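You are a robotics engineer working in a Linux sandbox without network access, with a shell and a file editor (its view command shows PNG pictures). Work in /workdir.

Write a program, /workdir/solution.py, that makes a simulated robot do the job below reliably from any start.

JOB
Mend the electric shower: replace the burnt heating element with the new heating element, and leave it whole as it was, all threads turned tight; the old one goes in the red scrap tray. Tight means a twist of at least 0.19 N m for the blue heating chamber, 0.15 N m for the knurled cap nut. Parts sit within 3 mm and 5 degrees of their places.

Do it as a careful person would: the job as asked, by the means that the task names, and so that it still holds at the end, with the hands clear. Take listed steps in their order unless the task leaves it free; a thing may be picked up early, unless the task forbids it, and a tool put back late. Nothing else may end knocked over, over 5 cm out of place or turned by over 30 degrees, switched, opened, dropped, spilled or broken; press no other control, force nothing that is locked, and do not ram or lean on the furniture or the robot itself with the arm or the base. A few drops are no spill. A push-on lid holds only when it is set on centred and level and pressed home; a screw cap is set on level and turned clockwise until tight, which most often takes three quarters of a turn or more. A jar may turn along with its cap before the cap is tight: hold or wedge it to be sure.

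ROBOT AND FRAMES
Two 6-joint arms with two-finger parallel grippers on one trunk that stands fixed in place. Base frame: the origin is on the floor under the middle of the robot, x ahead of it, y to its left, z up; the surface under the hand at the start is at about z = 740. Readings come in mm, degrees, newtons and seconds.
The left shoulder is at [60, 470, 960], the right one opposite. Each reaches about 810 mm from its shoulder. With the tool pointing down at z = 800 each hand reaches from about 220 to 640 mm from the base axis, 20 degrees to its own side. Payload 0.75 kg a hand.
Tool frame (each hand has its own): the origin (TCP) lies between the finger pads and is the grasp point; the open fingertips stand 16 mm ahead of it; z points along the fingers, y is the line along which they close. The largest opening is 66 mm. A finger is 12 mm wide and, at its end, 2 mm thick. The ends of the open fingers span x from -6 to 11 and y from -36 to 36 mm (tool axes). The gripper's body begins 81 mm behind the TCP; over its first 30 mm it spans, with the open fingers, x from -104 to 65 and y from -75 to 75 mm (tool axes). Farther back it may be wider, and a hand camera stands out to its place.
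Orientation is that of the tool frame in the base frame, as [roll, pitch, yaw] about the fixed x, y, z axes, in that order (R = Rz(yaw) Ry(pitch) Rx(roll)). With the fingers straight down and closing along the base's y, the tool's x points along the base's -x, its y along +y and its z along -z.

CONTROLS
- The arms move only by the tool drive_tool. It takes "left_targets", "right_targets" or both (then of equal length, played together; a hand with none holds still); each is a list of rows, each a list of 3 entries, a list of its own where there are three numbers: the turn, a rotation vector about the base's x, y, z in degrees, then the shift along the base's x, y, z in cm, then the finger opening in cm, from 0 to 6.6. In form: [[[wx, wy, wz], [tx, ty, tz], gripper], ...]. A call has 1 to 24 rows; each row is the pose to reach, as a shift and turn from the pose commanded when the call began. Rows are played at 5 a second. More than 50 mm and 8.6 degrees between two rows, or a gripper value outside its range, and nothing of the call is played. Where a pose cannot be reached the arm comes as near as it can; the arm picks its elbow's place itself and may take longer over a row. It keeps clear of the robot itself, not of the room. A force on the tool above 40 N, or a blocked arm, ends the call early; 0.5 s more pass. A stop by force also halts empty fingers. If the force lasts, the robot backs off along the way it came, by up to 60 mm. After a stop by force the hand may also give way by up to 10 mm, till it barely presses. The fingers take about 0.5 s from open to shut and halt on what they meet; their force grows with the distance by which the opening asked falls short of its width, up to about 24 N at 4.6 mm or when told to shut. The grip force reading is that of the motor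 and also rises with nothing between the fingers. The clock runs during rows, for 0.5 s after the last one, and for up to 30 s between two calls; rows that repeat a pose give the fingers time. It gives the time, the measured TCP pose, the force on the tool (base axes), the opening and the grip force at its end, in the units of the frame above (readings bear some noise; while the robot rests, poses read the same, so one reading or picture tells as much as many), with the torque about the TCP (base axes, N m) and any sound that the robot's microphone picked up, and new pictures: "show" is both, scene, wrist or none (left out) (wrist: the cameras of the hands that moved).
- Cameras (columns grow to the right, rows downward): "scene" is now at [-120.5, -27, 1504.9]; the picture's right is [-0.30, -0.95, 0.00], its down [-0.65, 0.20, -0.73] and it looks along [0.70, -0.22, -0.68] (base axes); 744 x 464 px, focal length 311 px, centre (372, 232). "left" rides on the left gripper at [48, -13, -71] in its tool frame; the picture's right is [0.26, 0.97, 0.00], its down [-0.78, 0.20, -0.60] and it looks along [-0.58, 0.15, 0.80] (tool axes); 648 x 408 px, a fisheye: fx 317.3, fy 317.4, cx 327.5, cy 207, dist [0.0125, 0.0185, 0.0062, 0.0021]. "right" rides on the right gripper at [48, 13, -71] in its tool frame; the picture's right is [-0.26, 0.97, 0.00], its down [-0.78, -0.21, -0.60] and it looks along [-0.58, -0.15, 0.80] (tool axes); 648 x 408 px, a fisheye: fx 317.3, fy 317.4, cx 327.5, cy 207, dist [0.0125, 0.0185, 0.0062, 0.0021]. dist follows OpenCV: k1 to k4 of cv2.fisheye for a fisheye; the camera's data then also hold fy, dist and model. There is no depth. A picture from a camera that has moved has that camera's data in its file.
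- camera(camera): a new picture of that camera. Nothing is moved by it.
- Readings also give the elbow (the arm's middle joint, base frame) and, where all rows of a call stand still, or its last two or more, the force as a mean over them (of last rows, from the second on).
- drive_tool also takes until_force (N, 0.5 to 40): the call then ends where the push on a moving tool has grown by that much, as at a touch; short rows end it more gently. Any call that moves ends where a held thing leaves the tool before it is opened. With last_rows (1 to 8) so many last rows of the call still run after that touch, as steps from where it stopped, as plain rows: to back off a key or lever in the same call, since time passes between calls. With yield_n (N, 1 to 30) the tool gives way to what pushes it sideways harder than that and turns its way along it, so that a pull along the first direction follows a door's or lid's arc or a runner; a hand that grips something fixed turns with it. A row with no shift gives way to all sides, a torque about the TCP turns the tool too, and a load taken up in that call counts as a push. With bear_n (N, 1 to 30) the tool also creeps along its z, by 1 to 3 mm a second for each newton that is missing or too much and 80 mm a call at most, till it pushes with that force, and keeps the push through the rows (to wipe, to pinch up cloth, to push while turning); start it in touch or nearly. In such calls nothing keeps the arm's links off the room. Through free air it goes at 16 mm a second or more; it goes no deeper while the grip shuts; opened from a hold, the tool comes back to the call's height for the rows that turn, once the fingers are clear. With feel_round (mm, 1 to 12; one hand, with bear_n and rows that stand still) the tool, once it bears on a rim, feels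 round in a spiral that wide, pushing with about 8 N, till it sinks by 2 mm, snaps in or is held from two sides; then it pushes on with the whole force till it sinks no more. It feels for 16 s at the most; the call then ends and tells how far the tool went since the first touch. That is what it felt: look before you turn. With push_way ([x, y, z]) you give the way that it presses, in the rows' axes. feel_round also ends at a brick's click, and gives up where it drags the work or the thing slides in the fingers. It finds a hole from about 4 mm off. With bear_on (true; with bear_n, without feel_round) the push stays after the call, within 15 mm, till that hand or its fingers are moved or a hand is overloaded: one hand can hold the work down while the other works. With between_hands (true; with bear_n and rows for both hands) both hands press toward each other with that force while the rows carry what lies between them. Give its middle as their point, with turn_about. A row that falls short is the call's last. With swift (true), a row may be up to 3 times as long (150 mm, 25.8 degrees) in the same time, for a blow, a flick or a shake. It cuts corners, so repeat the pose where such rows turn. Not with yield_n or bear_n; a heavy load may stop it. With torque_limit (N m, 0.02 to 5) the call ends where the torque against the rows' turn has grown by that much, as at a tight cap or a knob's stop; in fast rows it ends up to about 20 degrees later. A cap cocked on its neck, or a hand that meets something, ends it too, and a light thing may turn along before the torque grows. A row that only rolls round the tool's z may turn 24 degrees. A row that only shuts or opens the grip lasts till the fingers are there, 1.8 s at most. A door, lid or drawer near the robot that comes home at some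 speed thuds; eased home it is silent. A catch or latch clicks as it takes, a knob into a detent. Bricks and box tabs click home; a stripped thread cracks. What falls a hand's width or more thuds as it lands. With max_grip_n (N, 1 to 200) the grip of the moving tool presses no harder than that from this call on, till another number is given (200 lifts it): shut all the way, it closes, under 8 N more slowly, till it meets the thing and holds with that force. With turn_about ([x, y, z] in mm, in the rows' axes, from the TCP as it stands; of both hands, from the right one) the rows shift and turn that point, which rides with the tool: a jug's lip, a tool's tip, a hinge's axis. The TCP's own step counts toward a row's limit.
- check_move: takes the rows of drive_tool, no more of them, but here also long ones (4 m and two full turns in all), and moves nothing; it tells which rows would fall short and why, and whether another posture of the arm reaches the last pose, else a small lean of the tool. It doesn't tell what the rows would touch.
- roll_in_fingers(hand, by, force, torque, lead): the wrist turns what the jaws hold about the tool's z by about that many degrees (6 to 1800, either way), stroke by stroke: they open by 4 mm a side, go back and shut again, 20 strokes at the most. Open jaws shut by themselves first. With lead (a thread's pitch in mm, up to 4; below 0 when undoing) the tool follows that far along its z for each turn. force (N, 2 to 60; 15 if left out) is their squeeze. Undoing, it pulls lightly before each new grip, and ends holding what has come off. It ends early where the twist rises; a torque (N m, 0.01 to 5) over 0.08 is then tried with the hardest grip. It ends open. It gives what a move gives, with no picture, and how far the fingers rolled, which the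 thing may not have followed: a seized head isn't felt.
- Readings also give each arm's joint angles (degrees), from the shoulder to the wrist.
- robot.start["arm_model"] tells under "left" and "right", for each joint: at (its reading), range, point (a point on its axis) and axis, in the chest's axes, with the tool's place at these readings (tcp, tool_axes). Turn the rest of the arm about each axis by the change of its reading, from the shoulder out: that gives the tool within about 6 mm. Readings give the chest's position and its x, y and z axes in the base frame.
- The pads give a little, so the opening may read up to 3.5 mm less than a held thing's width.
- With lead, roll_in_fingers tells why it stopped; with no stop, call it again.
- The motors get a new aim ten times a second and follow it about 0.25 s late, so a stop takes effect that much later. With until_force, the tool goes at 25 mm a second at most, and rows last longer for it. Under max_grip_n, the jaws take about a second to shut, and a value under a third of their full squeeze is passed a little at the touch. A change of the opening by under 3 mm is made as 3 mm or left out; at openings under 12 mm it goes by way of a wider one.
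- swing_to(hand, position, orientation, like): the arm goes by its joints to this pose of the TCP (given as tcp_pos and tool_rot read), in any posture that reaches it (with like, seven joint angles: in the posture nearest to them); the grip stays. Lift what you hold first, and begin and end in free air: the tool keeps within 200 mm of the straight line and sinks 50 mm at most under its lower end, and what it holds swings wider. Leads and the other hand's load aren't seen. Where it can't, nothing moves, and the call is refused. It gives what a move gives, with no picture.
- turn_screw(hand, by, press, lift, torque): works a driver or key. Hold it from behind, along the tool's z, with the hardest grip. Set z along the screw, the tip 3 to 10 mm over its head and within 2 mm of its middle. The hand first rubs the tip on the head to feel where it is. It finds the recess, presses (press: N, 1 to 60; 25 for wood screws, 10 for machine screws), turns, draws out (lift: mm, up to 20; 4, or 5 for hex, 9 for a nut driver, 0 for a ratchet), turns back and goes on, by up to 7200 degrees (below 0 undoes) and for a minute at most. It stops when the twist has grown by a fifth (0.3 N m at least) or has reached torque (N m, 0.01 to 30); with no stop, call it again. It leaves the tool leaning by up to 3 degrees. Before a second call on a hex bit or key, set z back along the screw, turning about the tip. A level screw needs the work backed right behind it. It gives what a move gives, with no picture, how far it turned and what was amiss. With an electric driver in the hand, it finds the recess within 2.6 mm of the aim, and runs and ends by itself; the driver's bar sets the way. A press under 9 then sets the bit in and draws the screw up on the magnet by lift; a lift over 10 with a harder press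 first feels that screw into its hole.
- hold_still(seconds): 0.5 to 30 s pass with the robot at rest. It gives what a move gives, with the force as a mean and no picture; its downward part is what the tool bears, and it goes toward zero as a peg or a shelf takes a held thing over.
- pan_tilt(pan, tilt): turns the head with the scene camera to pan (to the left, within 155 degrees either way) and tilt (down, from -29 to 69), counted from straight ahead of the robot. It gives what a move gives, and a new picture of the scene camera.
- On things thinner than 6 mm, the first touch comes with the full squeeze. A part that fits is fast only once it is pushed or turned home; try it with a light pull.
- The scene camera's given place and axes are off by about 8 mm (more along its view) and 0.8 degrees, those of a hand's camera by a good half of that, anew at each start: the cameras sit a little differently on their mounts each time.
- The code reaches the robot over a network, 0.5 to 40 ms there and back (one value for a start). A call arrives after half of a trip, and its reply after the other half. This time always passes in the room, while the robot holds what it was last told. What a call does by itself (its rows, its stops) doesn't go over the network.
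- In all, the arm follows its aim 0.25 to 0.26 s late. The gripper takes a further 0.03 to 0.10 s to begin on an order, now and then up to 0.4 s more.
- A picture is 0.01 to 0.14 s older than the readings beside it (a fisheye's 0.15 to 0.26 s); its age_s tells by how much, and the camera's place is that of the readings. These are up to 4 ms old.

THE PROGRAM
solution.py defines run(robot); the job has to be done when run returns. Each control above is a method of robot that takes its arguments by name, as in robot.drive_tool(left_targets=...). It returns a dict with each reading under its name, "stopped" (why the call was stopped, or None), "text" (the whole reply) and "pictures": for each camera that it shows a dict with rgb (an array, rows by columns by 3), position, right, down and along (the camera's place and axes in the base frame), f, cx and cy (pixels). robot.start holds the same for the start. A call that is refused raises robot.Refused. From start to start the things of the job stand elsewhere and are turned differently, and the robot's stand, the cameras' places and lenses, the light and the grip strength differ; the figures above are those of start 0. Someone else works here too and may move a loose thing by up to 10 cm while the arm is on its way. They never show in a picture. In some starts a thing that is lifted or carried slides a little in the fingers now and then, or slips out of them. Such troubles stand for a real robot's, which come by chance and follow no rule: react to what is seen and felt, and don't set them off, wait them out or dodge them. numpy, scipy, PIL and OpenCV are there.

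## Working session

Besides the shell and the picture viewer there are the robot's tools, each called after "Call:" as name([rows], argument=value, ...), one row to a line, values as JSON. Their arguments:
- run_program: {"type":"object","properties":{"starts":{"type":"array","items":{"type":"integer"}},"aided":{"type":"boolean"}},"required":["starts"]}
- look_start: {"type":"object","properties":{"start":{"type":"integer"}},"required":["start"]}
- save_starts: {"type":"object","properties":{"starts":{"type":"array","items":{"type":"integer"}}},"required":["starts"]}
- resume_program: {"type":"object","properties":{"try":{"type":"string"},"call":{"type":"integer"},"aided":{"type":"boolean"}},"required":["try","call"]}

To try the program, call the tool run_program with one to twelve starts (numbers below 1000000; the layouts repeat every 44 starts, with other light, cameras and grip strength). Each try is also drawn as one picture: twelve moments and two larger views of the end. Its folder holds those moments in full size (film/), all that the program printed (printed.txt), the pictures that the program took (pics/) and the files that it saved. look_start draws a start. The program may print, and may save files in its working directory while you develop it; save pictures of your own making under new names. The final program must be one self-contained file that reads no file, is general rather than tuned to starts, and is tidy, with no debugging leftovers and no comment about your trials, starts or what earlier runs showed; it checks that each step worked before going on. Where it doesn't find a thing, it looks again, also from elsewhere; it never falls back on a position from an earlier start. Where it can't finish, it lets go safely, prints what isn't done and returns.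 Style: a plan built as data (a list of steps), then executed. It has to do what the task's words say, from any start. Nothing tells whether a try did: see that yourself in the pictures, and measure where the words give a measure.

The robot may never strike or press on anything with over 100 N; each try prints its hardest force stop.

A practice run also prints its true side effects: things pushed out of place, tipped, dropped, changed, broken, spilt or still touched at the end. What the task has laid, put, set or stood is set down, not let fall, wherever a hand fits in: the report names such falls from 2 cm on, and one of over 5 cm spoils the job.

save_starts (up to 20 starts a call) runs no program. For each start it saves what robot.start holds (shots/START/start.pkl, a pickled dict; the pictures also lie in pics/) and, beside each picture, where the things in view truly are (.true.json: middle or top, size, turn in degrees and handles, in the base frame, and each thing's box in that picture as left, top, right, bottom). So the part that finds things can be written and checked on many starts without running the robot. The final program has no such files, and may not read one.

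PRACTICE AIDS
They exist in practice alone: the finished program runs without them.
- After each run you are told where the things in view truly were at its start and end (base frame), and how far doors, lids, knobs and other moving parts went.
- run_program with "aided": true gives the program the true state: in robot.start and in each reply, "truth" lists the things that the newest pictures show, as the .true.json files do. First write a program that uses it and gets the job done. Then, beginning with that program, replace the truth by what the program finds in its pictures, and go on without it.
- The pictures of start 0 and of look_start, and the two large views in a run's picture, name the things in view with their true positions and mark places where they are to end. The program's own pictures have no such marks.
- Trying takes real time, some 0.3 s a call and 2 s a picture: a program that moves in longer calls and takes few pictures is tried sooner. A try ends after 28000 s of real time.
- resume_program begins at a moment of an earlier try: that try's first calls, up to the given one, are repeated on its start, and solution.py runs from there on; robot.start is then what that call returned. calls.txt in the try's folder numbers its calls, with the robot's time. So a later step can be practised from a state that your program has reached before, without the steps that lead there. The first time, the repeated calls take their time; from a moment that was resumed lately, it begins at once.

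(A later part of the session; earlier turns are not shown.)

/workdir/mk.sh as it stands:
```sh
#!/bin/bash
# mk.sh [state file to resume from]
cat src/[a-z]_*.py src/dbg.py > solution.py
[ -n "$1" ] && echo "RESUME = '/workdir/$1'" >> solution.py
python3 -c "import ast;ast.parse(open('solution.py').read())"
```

View /workdir/m.png

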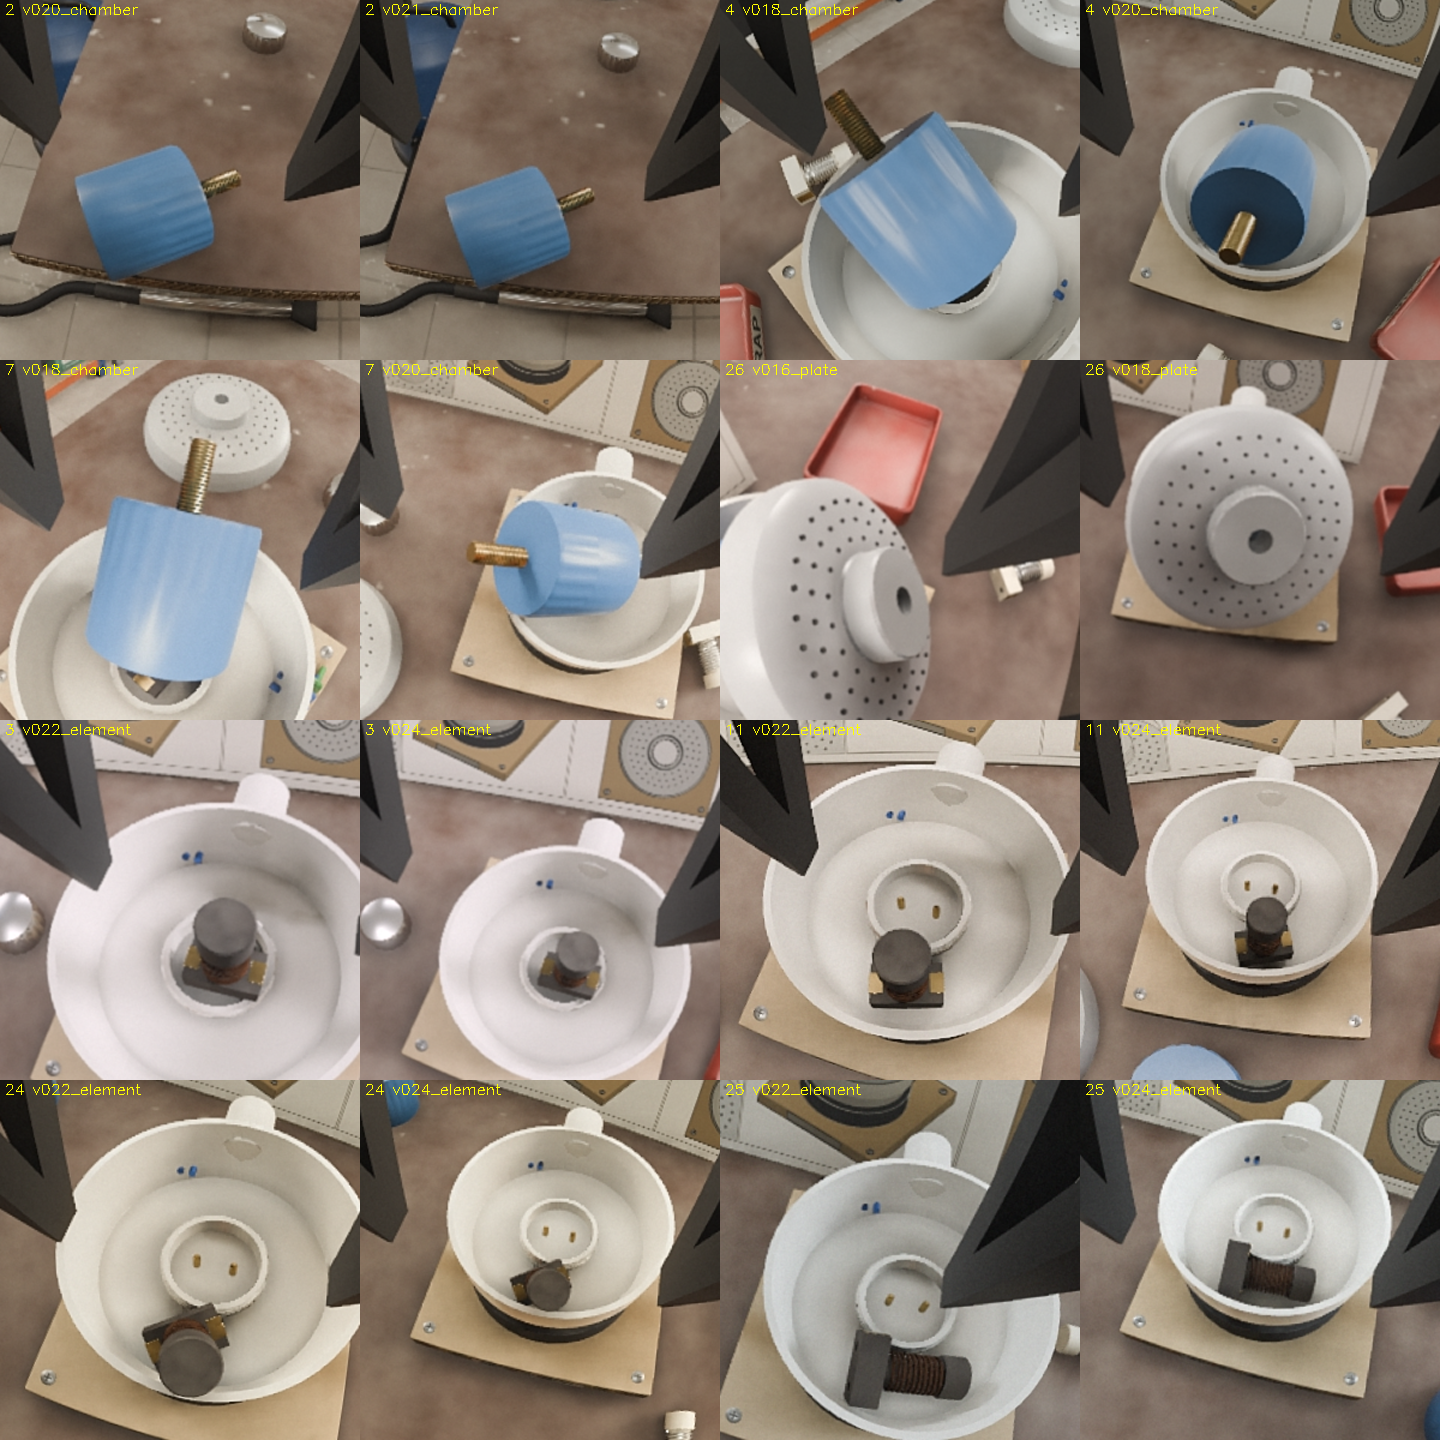

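```bash
cd /workdir && ./mk.sh && wc -l src/*.py && cat src/a_geom.py src/b_arm.py
```

```text
  156 src/a_geom.py
  290 src/b_arm.py
   83 src/c_plate.py
  139 src/d_shapes.py
   67 src/dbg.py
  182 src/e_bench.py
  112 src/f_parts.py
  318 src/g_hands.py
  384 src/h_job.py
 1731 total
from collections import namedtuple
from functools import cached_property, lru_cache
from itertools import product

import cv2
import numpy as np
from numpy.linalg import inv, norm
from scipy import ndimage
from scipy.optimize import least_squares
from scipy.spatial import cKDTree
from scipy.spatial.transform import Rotation

UP = np.array([0.0, 0.0, 1.0])
DOWN = np.diag([-1.0, 1.0, -1.0])


class Trouble(Exception):
    """A step did not work."""


# ---------------------------------------------------------------- geometry (mm, degrees)

def turn(vector):
    return Rotation.from_rotvec(np.array(vector, float), degrees=True).as_matrix()


def turn_of(matrix):
    return Rotation.from_matrix(matrix).as_rotvec(degrees=True)


def rot_y(angle):
    c, s = np.cos(np.radians(angle)), np.sin(np.radians(angle))
    return np.array([[c, 0, s], [0, 1.0, 0], [-s, 0, c]])


def rot_z(angle):
    c, s = np.cos(np.radians(angle)), np.sin(np.radians(angle))
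    return np.array([[c, -s, 0], [s, c, 0], [0, 0, 1.0]])


def frame(rotation=np.eye(3), place=(0, 0, 0)):
    pose = np.eye(4)
    pose[:3, :3], pose[:3, 3] = rotation, place
    return pose


def frame_of(six):
    return frame(turn(six[3:6]), six[:3])


def six_of(pose):
    return np.r_[pose[:3, 3], turn_of(pose[:3, :3])]


def carry(pose, points):
    return np.asarray(points, float) @ pose[:3, :3].T + pose[:3, 3]


def shifted(pose, shift):
    return frame(pose[:3, :3], pose[:3, 3] + shift)


def raised(pose, height):
    return shifted(pose, height * UP)


def gap(pose, goal):
    """Shift and turn from one pose to another, in base axes."""
    return np.r_[goal[:3, 3] - pose[:3, 3], turn_of(goal[:3, :3] @ pose[:3, :3].T)]


def heading(vector):
    return np.degrees(np.arctan2(vector[1], vector[0]))


def wrap(angle, period=360.0):
    return (angle + period / 2) % period - period / 2


def unit(vector):
    return np.asarray(vector, float) / norm(vector)


def level(angle):
    return rot_z(angle)[:, 0]


def aim(place, yaw, lean=0.0, roll=0.0):
    """Tool pose at a place: pointing down, leaning toward a heading, rolled about its own axis."""
    return frame(rot_z(yaw) @ rot_y(-lean) @ rot_z(roll) @ DOWN, place)


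def slope(pose):
    """Angle between a pose's z and the vertical line."""
    return np.degrees(np.arccos(min(1.0, abs(pose[2, 2]))))


# ---------------------------------------------------------------- pictures

class View:
    """A picture with its lens and the best known pose of its camera."""

    def __init__(self, picture, pose=None):
        self.rgb = picture["rgb"]
        self.focal = np.array([picture["f"], picture.get("fy", picture["f"])])
        self.centre = np.array([picture["cx"], picture["cy"]])
        self.dist = picture.get("dist")
        u, _, v = np.linalg.svd(np.c_[picture["right"], picture["down"], picture["along"]])
        self.given = frame(u @ v, picture["position"])
        self.pose = self.given if pose is None else pose
        self.tool = self.width = self.joints = None

    @cached_property
    def tones(self):
        return cv2.GaussianBlur(np.log(self.rgb.astype(np.float32) + 25), (0, 0), 0.8)

    def bend(self, angle):
        k, square = self.dist, angle * angle
        return angle * (1 + square * (k[0] + square * (k[1] + square * (k[2] + square * k[3]))))

    def pixels(self, points, pose=None):
        pose = self.pose if pose is None else pose
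        local = (np.asarray(points, float) - pose[:3, 3]) @ pose[:3, :3]
        if self.dist is None:
            return local[..., :2] / np.maximum(local[..., 2:], 1.0) * self.focal + self.centre
        side = np.hypot(local[..., 0], local[..., 1]) + 1e-9
        scale = self.bend(np.arctan2(side, local[..., 2])) / side
        return local[..., :2] * scale[..., None] * self.focal + self.centre

    def rays(self, pixels):
        flat = (np.asarray(pixels, float) - self.centre) / self.focal
        side = norm(flat, axis=-1, keepdims=True) + 1e-9
        if self.dist is None:
            angle = np.arctan(side)
        else:
            angles = np.linspace(0, 1.6, 801)
            angle = np.interp(side, self.bend(angles), angles)
        return np.concatenate([flat / side * np.sin(angle), np.cos(angle)], -1) @ self.pose[:3, :3].T

    def on_level(self, pixels, height):
        rays = self.rays(pixels)
        return self.pose[:3, 3] + rays * (height - self.pose[2, 3]) / np.minimum(rays[..., 2:], -1e-3)

    def shows(self, pixels, margin=2):
        rows, columns = self.rgb.shape[:2]
        return ((pixels >= margin) & (pixels <= np.array([columns, rows]) - 1 - margin)).all(-1)


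def sample(image, pixels):
    """Image values at an array of pixel places."""
    flat = np.asarray(pixels, np.float32).reshape(-1, 2)
    padded = np.resize(np.clip(flat, -9, 9999), (-(-len(flat) // 1024), 1024, 2))
    values = cv2.remap(image, padded, None, cv2.INTER_LINEAR, borderMode=cv2.BORDER_REPLICATE)
    return values.reshape((-1,) + image.shape[2:])[:len(flat)].reshape(np.shape(pixels)[:-1] + image.shape[2:])


# ---------------------------------------------------------------- arms

SIDE = {"left": -1, "right": 1}
UPPER_ARM, FOREARM, HAND = np.array([60.0, 0.0, 300.0]), 300.0, 199.7
REACH = 599.0
JOINT_LOW = np.array([-170, -100, 14, -170, -100, -168.0])
JOINT_HIGH = np.array([170, 67, 170, 170, 121, 168.0])
# Friction leaves a joint at its command plus one of these, by the way it last moved.
LAG_RISING = np.array([-0.12, 0.30, -0.05, -0.15, -0.15, -0.22])
LAG_FALLING = np.array([0.17, 2.00, 0.70, 0.22, 0.30, 0.18])
LAG_AT_EASE = (LAG_RISING + LAG_FALLING) / 2
STIFFNESS = 7.0  # N m per degree, at shoulder and elbow
OPEN = 66.0
FINGER_END = 16.0


def shoulder(hand):
    return np.array([60.0, -470.0 * SIDE[hand], 960.0])


def forward(hand, joints, jacobian=False):
    """Tool pose at these joint angles; on request also its change per degree of each joint."""
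    side, base = SIDE[hand], shoulder(hand)
    waist = rot_z(side * joints[0])
    upper = waist @ rot_y(joints[1])
    fore = upper @ rot_y(joints[2])
    rolled = fore @ rot_z(side * joints[3])
    bent = rolled @ rot_y(joints[4])
    elbow = base + upper @ UPPER_ARM
    wrist = elbow + fore[:, 2] * FOREARM
    pose = frame(bent @ rot_z(side * joints[5]), wrist + bent[:, 2] * HAND)
    if not jacobian:
        return pose
    axes = np.array([side * UP, waist[:, 1], waist[:, 1], side * fore[:, 2], rolled[:, 1], side * bent[:, 2]])
    levers = pose[:3, 3] - np.array([base, base, elbow, wrist, wrist, wrist])
    return pose, np.vstack([np.radians(np.cross(axes, levers)).T, axes.T])


def inverse(hand, pose, near=None):
    """Joint angles for a tool pose (elbow up, wrist unflipped), or None if it is out of reach."""
    side = SIDE[hand]
    wrist = pose[:3, 3] - pose[:3, 2] * HAND - shoulder(hand)
    span, upper = norm(wrist), norm(UPPER_ARM)
    if not 150 < span < upper + FOREARM - 0.5:
        return None
    crook = np.degrees(np.arctan2(UPPER_ARM[0], UPPER_ARM[2]))
    at_shoulder = np.degrees(np.arccos((upper ** 2 + span ** 2 - FOREARM ** 2) / (2 * upper * span)))
    at_elbow = np.degrees(np.arccos((span ** 2 - upper ** 2 - FOREARM ** 2) / (2 * upper * FOREARM)))
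    lift, bend = np.degrees(np.arccos(wrist[2] / span)) - at_shoulder - crook, at_elbow + crook
    rest = (rot_z(heading(wrist)) @ rot_y(lift + bend)).T @ pose[:3, :3]
    joints = np.array([side * heading(wrist), lift, bend, side * heading(rest[:, 2]),
                       np.degrees(np.arccos(np.clip(rest[2, 2], -1, 1))),
                       side * np.degrees(np.arctan2(rest[2, 1], -rest[2, 0]))])
    return joints if near is None else near + wrap(joints - near)


def strain(joints):
    """How awkward a posture is; infinite at full stretch, near a joint's end or with a straight wrist."""
    roll, bend, spin = np.abs(joints[3:])
    if joints[2] < 31 or roll > 110 or not 20 < bend < 116 or spin > 163:
        return np.inf
    return 0.3 * max(0, 55 - joints[2]) + 0.3 * max(0, 50 - bend) + 0.05 * roll + 0.02 * spin


def finger_section(back):
    """Least x, greatest x and thickness of a finger (tool axes) this far from its end."""
    return -3 - 0.13 * back, 8 + 0.23 * back, 2 + 0.38 * back


@lru_cache
def hand_points(opening):
    """Points on the hand (tool frame), each with the room that it needs; the finger ends come first."""
    points = []
    for back in (0, 8, 16, 28, 42, 58, 76, 97):
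        low, high, thick = finger_section(back)
        points += [(x, side * (opening / 2 + y), FINGER_END - back, 1.5 + back / 40)
                   for x in (low, high) for y in (0, thick) for side in (-1, 1)]
    points += [(x, y, z, 4) for x in (-25, 25) for y in range(-75, 76, 25) for z in (-81, -111)]
    points += [(x, y, z, 4) for x, z in ((64, -60), (40, -75), (65, -100), (-65, -83), (-104, -83), (-104, -130))
               for y in (-24, 0, 24)]
    return np.array(points + [(0, 0, -140, 40), (0, 0, -HAND, 45)], float)


class Arm:
    """One arm: its readings, its calibration, and moves that make up for joint friction."""

    def __init__(self, robot, hand):
        self.robot, self.hand = robot, hand
        self.offsets, self.calibrated = np.zeros(6), False
        self.take(robot.start)
        self.given_mount = inv(forward(hand, self.joints)) @ View(robot.start["pictures"][hand]).given
        self.mount = self.given_mount
        self.command = self.joints - LAG_AT_EASE
        self.opening, self.load = OPEN, None

    def take(self, reply):
        """Keep a reply's readings; the tool pose refines the coarsely rounded joint angles."""
        self.stopped, self.text = reply["stopped"], reply["text"]
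        self.reply = reply  # DEBUG
        read = lambda name: np.array(reply[f"{self.hand}_{name}"], float)
        joints = np.delete(read("joint angles"), 2)
        pose, jacobian = forward(self.hand, joints, True)
        tool = frame(Rotation.from_euler("xyz", read("tool_rot"), degrees=True).as_matrix(), read("tcp_pos"))
        weights = np.repeat([0.4, 0.7], 3)
        self.joints = joints + np.linalg.lstsq(np.vstack([jacobian * weights[:, None], np.eye(6)]),
                                               np.r_[gap(pose, tool) * weights, np.zeros(6)], rcond=None)[0]
        self.force, self.torque, self.width = read("force"), read("ft_torque"), float(read("grip_width"))

    def pose_at(self, joints):
        return forward(self.hand, joints + self.offsets)

    @property
    def pose(self):
        return self.pose_at(self.joints)

    def solve(self, pose, near=None):
        """Joint readings at which the tool truly has this pose, or None."""
        joints = inverse(self.hand, pose, None if near is None else near + self.offsets)
        if joints is None:
            return None
        joints = joints - self.offsets
        return joints if (joints > JOINT_LOW).all() and (joints < JOINT_HIGH).all() else None

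    def facing(self, place, roll=0.0, lean=0.0):
        """Tool pose at a place, leaning outward and rolled as seen from the shoulder."""
        return aim(place, heading(np.asarray(place) - shoulder(self.hand)), lean, roll)

    def wound(self, place, angle):
        """Tool pose at a place, pointing down, with the last joint at this reading."""
        return self.facing(place, -SIDE[self.hand] * (angle + self.offsets[5]))

    def within_reach(self, pose):
        """The pose, drawn in toward the shoulder as far as it must be."""
        wrist = pose[:3, 3] - pose[:3, 2] * HAND - shoulder(self.hand)
        excess = norm(wrist[:2]) - np.sqrt(REACH ** 2 - wrist[2] ** 2)
        return shifted(pose, -max(0.0, excess) * level(heading(wrist)))

    def body(self, joints, opening):
        """Points on hand and forearm (base frame), and the room that each needs."""
        tool, points = self.pose_at(joints), hand_points(opening)
        wrist = carry(tool, points[-1, :3])
        forearm = rot_z(SIDE[self.hand] * joints[0]) @ rot_y(joints[1] + joints[2])[:, 2]
        return (np.vstack([carry(tool, points[:, :3]), wrist - np.outer([60, 120, 180], forearm)]),
                np.r_[points[:, 3], 35, 35, 35])

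    def play(self, commands, opening=None, **options):
        """Send commanded joint angles as rows."""
        if opening is not None:
            self.opening = float(np.clip(opening, 0, OPEN))
        for first in range(0, len(commands), 24):
            part, start = commands[first:first + 24], forward(self.hand, self.command)
            steps = [gap(start, forward(self.hand, joints)) for joints in part]
            rows = [[step[3:].tolist(), (step[:3] / 10).tolist(), self.opening / 10] for step in steps]
            self.take(self.robot.drive_tool(**{f"{self.hand}_targets": rows}, **options))
            self.command = part[-1].copy()
            if self.stopped or "bear_n" in options:
                self.command = self.joints - (0 if "measured one" in self.text else LAG_AT_EASE)
            trace(self, len(part), options)  # DEBUG
            if self.stopped:
                break

    def with_slack(self, path):
        """Commands under which the joints follow a path in spite of their friction."""
        commands, last, command = [], self.joints, self.command
        for joints in path:
            moves = np.abs(joints - last) > 0.04
            command = np.where(moves, joints - np.where(joints > last, LAG_RISING, LAG_FALLING), command)
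            last = np.where(moves, joints, last)
            commands.append(command)
        return commands

    def paced(self, commands, step=45.0, swing=8.0):
        """The same commands with rows put in between wherever a step is too long."""
        rows, last = [], self.command
        for command in commands:
            change = gap(forward(self.hand, last), forward(self.hand, command))
            count = int(max(norm(change[:3]) / step, norm(change[3:]) / swing)) + 1
            rows += [last + (command - last) * (i + 1) / count for i in range(count)]
            last = command
        return rows

    def line(self, goal, step):
        """Joint angles that take the tool along the straight line to a goal."""
        start, end, path = self.pose[:3, 3], self.solve(goal), []
        if end is not None:
            count = int(max(norm(goal[:3, 3] - start) / step, np.abs(end - self.joints).max() / 7.5)) + 1
            for share in np.arange(1, count + 1) / count:
                joints = self.joints + (end - self.joints) * share
                path.append(self.solve(frame(self.pose_at(joints)[:3, :3], start + (goal[:3, 3] - start) * share), joints))
        if end is None or any(joints is None for joints in path):
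            raise Trouble(f"the {self.hand} arm cannot reach {goal[:3, 3].round()}")
        return path

    def upward(self, joints, height):
        """Joint angles that raise the tool from a posture to a height, as straight as reach allows."""
        pose, path = self.pose_at(joints), [joints]
        rise = height - pose[2, 3]
        for lift in np.linspace(0, rise, int(rise / 25) + 2)[1:] if rise > 1 else ():
            higher = self.solve(self.within_reach(raised(pose, lift)), path[-1])
            if higher is None or higher[4] < 15:
                break
            path.append(higher)
        return path

    def across(self, start, end):
        """Joint angles in even steps from one posture to another."""
        count = int(max(norm(self.pose_at(end)[:3, 3] - self.pose_at(start)[:3, 3]) / 32,
                        np.abs(end - start).max() / 7)) + 1
        return list(np.linspace(start, end, count + 1))

    def follow(self, path, free=True, **options):
        """Run along joint angles. In free air, learn where each joint now stands in its slack."""
        before = self.joints
        rows = self.paced(self.with_slack(path))
        self.play(rows + rows[-1:], **options)
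        if free and not self.stopped:
            last = path[-1] - ([before] + path)[max(0, len(path) - 3)]
            lag = np.clip(self.joints - self.command, LAG_RISING, LAG_FALLING)
            moved = (np.abs(self.joints - before) > 0.08) & (np.abs(last) > 0.04)
            self.command = self.joints - np.where(moved, np.where(last > 0, LAG_RISING, LAG_FALLING), lag)

    def move(self, goal, step=35.0, **options):
        self.follow(self.line(goal, step), **options)

    def settle(self, goal, sideways=0.9, upright=1.5, tries=6):
        """Correct the pose until the tool stands at the goal; the last sideways bit is the wrist's."""
        for _ in range(tries):
            miss = gap(self.pose, goal)
            if abs(miss[2]) > upright or norm(miss[:2]) > 2.5 or norm(miss[3:]) > 0.9:
                self.move(goal)
            elif norm(miss[:2]) > sideways:
                jacobian = forward(self.hand, self.joints + self.offsets, True)[1]
                nudge = np.linalg.lstsq(jacobian[np.ix_([0, 1, 5], [3, 4, 5])], miss[[0, 1, 5]], rcond=0.02)[0]
                self.follow([self.joints + np.r_[0, 0, 0, nudge]])
            else:
                break

    def relax(self):
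        """Bring the commands to the middle of the joints' slack, so that nothing creeps or presses."""
        self.play([self.joints - LAG_AT_EASE])

    def lower(self, goal, over, under):
        """Go down in short stages, from `over` a pose to `under` it; tells whether something stopped the tool."""
        for height in np.linspace(over - 3.5, -under, int((over + under - 4) // 5.5) + 2):
            before = self.pose[2, 3]
            self.follow(self.line(raised(goal, height), 3), free=False)
            short, stuck = self.pose[2, 3] - goal[2, 3] - height, self.pose[2, 3] > before - 1
            if self.stopped or short > 1.8 and self.force[2] > 4.5 or short > 3 and stuck:
                return True
        return False

    def lean_on(self, force):
        """Change of the commands that presses the tool straight down with this force."""
        levers = np.degrees(forward(self.hand, self.joints, True)[1][2]) / 1000
        return -force * levers / STIFFNESS * [0, 1, 1, 0, 0, 0]

    def bear(self, force):
        """Press straight down on what the tool touches."""
        self.play([np.where([0, 1, 0, 0, 0, 0], self.joints - LAG_RISING, self.command) + self.lean_on(0.6 * force)])
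        for _ in range(5):
            if self.stopped or self.force[2] > force - 2:
                break
            self.play([self.command + self.lean_on(min(force - self.force[2], 10))])

    def roll(self, angle, step=22.0, sink=0.0, **options):
        """Turn the last joint to a reading, while the command sinks by some millimetres."""
        sinking = np.array([0, -sink / forward(self.hand, self.joints, True)[1][2, 1], 0, 0, 0, 0])
        change = np.r_[sinking[:5], angle - self.command[5]]
        count = int(abs(change[5]) / step) + 1
        self.play([self.command + change * (i + 1) / count for i in range(count)], **options)

    def grip(self, opening):
        """Set the fingers with the arm at ease; gives the width that they stop at."""
        if opening != self.opening:
            self.play([self.joints - LAG_AT_EASE] * 2, opening)
        return self.width

    def look(self):
        """A picture from the hand, taken at rest."""
        for _ in range(3):
            before = self.pose
            self.play([self.command])
            if norm(gap(before, self.pose)[:3]) < 0.7:
                break
        view = View(self.robot.camera(camera=self.hand)["pictures"][self.hand], self.pose @ self.mount)
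        view.joints, view.tool, view.width = self.joints, self.pose, self.width
        keep(view, self)  # DEBUG
        return view
```

```bash
cd /workdir && cat src/c_plate.py src/d_shapes.py
```

```text
# ---------------------------------------------------------------- the spray plate's holes

BENCH = 740.0
RINGS = ((29.0, 18), (37.0, 24), (45.0, 30))
HOLES = np.array([[radius * np.sin(a), radius * np.cos(a), (45 - radius) * 0.023]
                  for radius, count in RINGS for a in np.arange(count) * 2 * np.pi / count])
HOLES_HIGH = 845.0


def dark_dots(rgb):
    """Middles of small dark spots on a light ground."""
    grey = cv2.GaussianBlur(rgb.astype(np.float32).mean(2), (0, 0), 0.8)
    ground = cv2.morphologyEx(grey, cv2.MORPH_CLOSE, cv2.getStructuringElement(cv2.MORPH_ELLIPSE, (11, 11)))
    depth = (ground - grey) / np.maximum(ground, 30)
    labels, _ = ndimage.label(depth > 0.07)
    dots = []
    for number, box in enumerate(ndimage.find_objects(labels), 1):
        spot = labels[box] == number
        if max(spot.shape) > 12 or spot.sum() < max(3, 0.5 * spot.size):
            continue
        weight = (depth[box] - 0.07) * spot
        if weight.max() > 0.04 and ground[box].mean() > 90:
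            row, column = ndimage.center_of_mass(weight)
            dots.append((box[1].start + column, box[0].start + row))
    return np.array(dots).reshape(-1, 2)


def find_plate(view, near, reach):
    """Pose of the plate's holes (turn known up to 60 degrees) within reach of a place, or None."""
    dots = dark_dots(view.rgb)
    flat = view.on_level(dots, near[2])[:, :2] - near[:2]
    half = int(reach) + 56
    inside = (np.abs(flat) < half - 1).all(1)
    dots, flat = dots[inside], flat[inside]
    if len(dots) < 20:
        return None
    votes = np.zeros((2 * half + 1,) * 2, np.float32)
    np.add.at(votes, tuple(np.round(flat + half).astype(int).T), 1)
    radii = np.hypot(*np.mgrid[-56:57, -56:57])
    guesses = []
    for scale in (0.88, 0.92, 0.96, 1.0, 1.04, 1.08, 1.12):
        rings = sum(np.exp(-((radii - radius * scale) / 1.4) ** 2) for radius, _ in RINGS)
        score = cv2.filter2D(votes, -1, (rings - 0.3 * (radii < 54 * scale)).astype(np.float32),
                             borderType=cv2.BORDER_CONSTANT)
        guesses.append((score.max(), scale, np.array(np.unravel_index(score.argmax(), score.shape)) - half))
    tree, eye = cKDTree(HOLES[:, :2]), view.pose[:3, 3]
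    for _, scale, middle in sorted(guesses, key=lambda guess: -guess[0])[:3]:
        local = (flat - middle) / scale
        angle = max(np.arange(-30, 30), key=lambda a: np.exp(-(tree.query(local @ rot_z(a)[:2, :2])[0] / 2) ** 2).sum())
        distance, index = tree.query(local @ rot_z(angle)[:2, :2])
        good = distance < 2.8
        pose = frame(rot_z(angle), eye + (near + np.r_[middle, 0] - eye) / scale)
        for limit in (4.0, 2.5, 1.2, 0.8):
            if good.sum() < 18:
                break
            misfit = lambda six: (view.pixels(carry(pose @ frame_of(six), HOLES[index[good]])) - dots[good]).ravel()
            pose = pose @ frame_of(least_squares(misfit, np.zeros(6), loss="soft_l1", f_scale=limit / 3).x)
            distance, index = cKDTree(view.pixels(carry(pose, HOLES))).query(dots)
            good = distance < limit
        if good.sum() >= 24 and np.median(distance[good]) < 0.35:
            return pose
    return None


def calibrate(arm, sightings, resting, spread):
    """Fit joint offsets and camera mount to (view, a mark in the camera's frame) pairs.

    The mark's height and slope are those of `resting`; gives its fitted pose."""
    def mark(values):
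        return frame(rot_z(values[14]) @ resting[:3, :3], resting[:3, 3] + np.r_[values[12:14], 0])

    def misfit(values):
        mount = frame_of(values[6:12]) @ arm.given_mount
        misses = [gap(mark(values), forward(arm.hand, view.joints + values[:6]) @ mount @ seen) / spread
                  for view, seen in sightings]
        return np.r_[np.ravel(misses), values[:6] / [0.5, 0.5, 0.5, 3, 2, 2], values[6:9] / 6, values[9:12] / 0.5]

    fit = least_squares(misfit, np.zeros(15), loss="soft_l1", f_scale=2.0)
    arm.offsets, arm.mount, arm.calibrated = fit.x[:6], frame_of(fit.x[6:12]) @ arm.given_mount, True
    print("cal", arm.hand, fit.x, np.abs(fit.fun[:-12]).reshape(-1, 6).max(0), len(sightings))  # DEBUG
    return mark(fit.x)


# ---------------------------------------------------------------- shapes and their outlines

# A shape is a stack of layers over its foot: (radius or half length, half width or 0 if round, from, to).
BASE = ((75.0, 75.0, 0.0, 14.0), (53.0, 0, 14.0, 34.0), (59.5, 0, 40.0, 80.0))
HOLLOW = ((51.0, 0, 60.0, 200.0),)
ELEMENT = ((14.1, 8.1, 0.0, 11.0), (7.0, 0, 11.0, 35.0), (8.9, 0, 35.0, 46.0))
CHAMBER = ((27.6, 0, 0.0, 53.0), (4.8, 0, 53.0, 80.3))
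PLATE = ((60.0, 0, 0.0, 18.0), (47.0, 0, 18.0, 25.0), (21.8, 0, 25.0, 37.0))
NUT = ((18.0, 0, 0.0, 19.0),)
NUT_RIM = ((16.1, 0, 17.0, 17.0),)
TRAY = ((60.0, 42.5, 0.0, 24.0),)
TRAY_RIM = ((59.5, 42.0, 24.0, 24.0),)
TRAY_FLOOR = 4.0


def distance_to(shape, points):
    """Lower bound of the distance from points (in its frame) to a shape; below 0 inside."""
    x, y, z = np.moveaxis(points, -1, 0)
    round_ = np.hypot(x, y)
    return np.min([np.maximum(np.maximum(np.abs(x) - a, np.abs(y) - b) if b else round_ - a,
                              np.maximum(low - z, z - high)) for a, b, low, high in shape], axis=0)


def rims(shape, count=12):
    """Points round both ends of each layer of a shape."""
    angles = (np.arange(count) + 0.5) * 2 * np.pi / count
    circle = np.c_[np.cos(angles), np.sin(angles)]
    square = np.clip(1.5 * circle, -1, 1)
    return np.array([np.c_[square * [a, b] if b else circle * a, np.full(count, height)]
                     for a, b, low, high in shape for height in (low, high)]).reshape(-1, 3)


def within_fingers(points, width):
    x, y, back = points[..., 0], np.abs(points[..., 1]) - width / 2, FINGER_END + 1 - points[..., 2]
    low, high, thick = finger_section(back)
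    return (back > 0) & (y > 0.5) & (y < thick + 1) & (x > low - 1) & (x < high + 2)


def outline(shape, view, pose, spacing=1.3):
    """Points and directions (in the part's frame) of the edges that a view shows of a part."""
    eye = carry(inv(pose), view.pose[:3, 3])
    points, ways = [], []

    def add_line(start, end):
        count = max(2, int(norm(np.subtract(end, start)) / spacing))
        points.append(np.linspace(start, end, count + 2)[1:-1])
        ways.append(np.tile(unit(np.subtract(end, start)), (count, 1)))

    for a, b, low, high in shape:
        if b:
            corners = [(a, b), (-a, b), (-a, -b), (a, -b)]
            for corner, following in zip(corners, corners[1:] + corners[:1]):
                for height in {low, high}:
                    add_line((*corner, height), (*following, height))
        else:
            angles = np.linspace(0, 2 * np.pi, int(min(6.5 * a / spacing, 90)), endpoint=False)
            for height in {low, high}:
                points.append(np.c_[a * np.cos(angles), a * np.sin(angles), np.full(len(angles), height)])
                ways.append(np.c_[-np.sin(angles), np.cos(angles), 0 * angles])
            spread = np.degrees(np.arccos(min(1.0, a / max(norm(eye[:2]), 1e-6))))
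            corners = [a * level(heading(eye) + side * spread)[:2] for side in (-1, 1) if spread]
        for corner in corners if high > low else ():
            add_line((*corner, low), (*corner, high))
    points, ways = np.concatenate(points), np.concatenate(ways)
    sight = (eye - points) / norm(eye - points, axis=1, keepdims=True)
    along = points[:, None] + sight[:, None] * np.geomspace(0.5, 140, 40)[:, None]
    hidden = (distance_to(shape, along) < -0.08).any(1)
    if view.tool is not None:
        lengths = np.linspace(20, 112, 36)[:, None]
        along = eye - sight[:, None] * np.minimum(lengths, norm(eye - points, axis=1)[:, None, None])
        hidden |= within_fingers(carry(inv(view.tool) @ pose, along), view.width).any(1)
    shown = ~hidden & view.shows(view.pixels(carry(pose, points)), 6)
    return points[shown], ways[shown]


def drawn(view, pose, points, ways):
    """Pixels of edge points, and the direction across the edge at each."""
    pixels = view.pixels(carry(pose, points))
    along = view.pixels(carry(pose, points + 0.3 * ways)) - pixels
    return pixels, along[:, ::-1] * [1, -1] / (norm(along, axis=1, keepdims=True) + 1e-9)


def search_outline(view, shape, guesses, reach, step=1.5):
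    """Slide each guessed pose over its level to where its outline lies best on edges; the best come first."""
    blur = max(0.3, 0.6 * step * view.focal[0] / norm(guesses[0][:3, 3] - view.pose[:3, 3]))
    smooth = cv2.GaussianBlur(view.tones, (0, 0), blur)
    by_row, by_column = (2.5 * np.hypot(blur, 0.8) * change for change in np.gradient(smooth, axis=(0, 1)))
    steps = np.arange(-reach, reach + 0.01, step)
    shifts = np.array([(x, y, 0) for x in steps for y in steps if np.hypot(x, y) <= reach + step / 2])
    results = []
    for pose in guesses:
        points, ways = outline(shape, view, pose, 2 * step)
        if len(points) < 10:
            continue
        across = drawn(view, pose, points, ways)[1].astype(np.float32)[:, :, None]
        pixels = view.pixels(carry(pose, points) + shifts[:, None])
        right, down = sample(by_column, pixels), sample(by_row, pixels)
        crossing = norm(right * across[:, 0] + down * across[:, 1], axis=-1)
        running = norm(down * across[:, 0] - right * across[:, 1], axis=-1)
        score = (np.sqrt(np.clip(crossing - running, 0, 0.6)) * view.shows(pixels)).mean(1)
        results.append((score.max(), shifted(pose, shifts[score.argmax()])))
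    return [pose for _, pose in sorted(results, key=lambda result: -result[0])]


def fit_outline(view, shape, pose, play, reaches=(7, 4, 2.5, 2)):
    """Move a part's pose, by about `play` along and about each base axis, onto the edges of a picture.

    Gives the share of the outline that lies on an edge, and the pose."""
    middle, six = carry(pose, [0, 0, shape[-1][3] * 0.7]), np.zeros(6)
    play = np.maximum(play, 1e-3)

    def moved(values):
        return frame(turn(values[3:]) @ pose[:3, :3], middle + values[:3] + turn(values[3:]) @ (pose[:3, 3] - middle))

    for reach in reaches:
        points, ways = outline(shape, view, moved(six))
        if len(points) < 20:
            return 0.0, pose
        pixels, across = drawn(view, moved(six), points, ways)
        steps = np.arange(-reach, reach + 0.01, 0.25)
        places = pixels[:, None] + across[:, None] * steps[:, None]
        change = sample(view.tones, places + 0.6 * across[:, None]) - sample(view.tones, places - 0.6 * across[:, None])
        strength = norm(change, axis=-1)
        peaks = strength * (strength == ndimage.maximum_filter1d(strength, 5, axis=1))
        peaks[:, [0, -1]] = 0
        best = (np.sqrt(peaks) * np.exp(-(steps / reach) ** 2)).argmax(1)
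        found, weight = places[np.arange(len(best)), best], np.minimum(peaks[np.arange(len(best)), best] / 0.12, 1)

        def misses(values):
            return ((view.pixels(carry(moved(values), points)) - found) * across).sum(1)

        def misfit(scaled):
            miss = misses(scaled * play)
            return np.r_[weight * miss / np.sqrt(1 + (miss / (0.3 * reach)) ** 2), 2 * scaled]

        six = least_squares(misfit, six / play, max_nfev=15).x * play
    return float(np.mean((np.abs(misses(six)) < 1.0) & (weight > 0.3))), moved(six)
```

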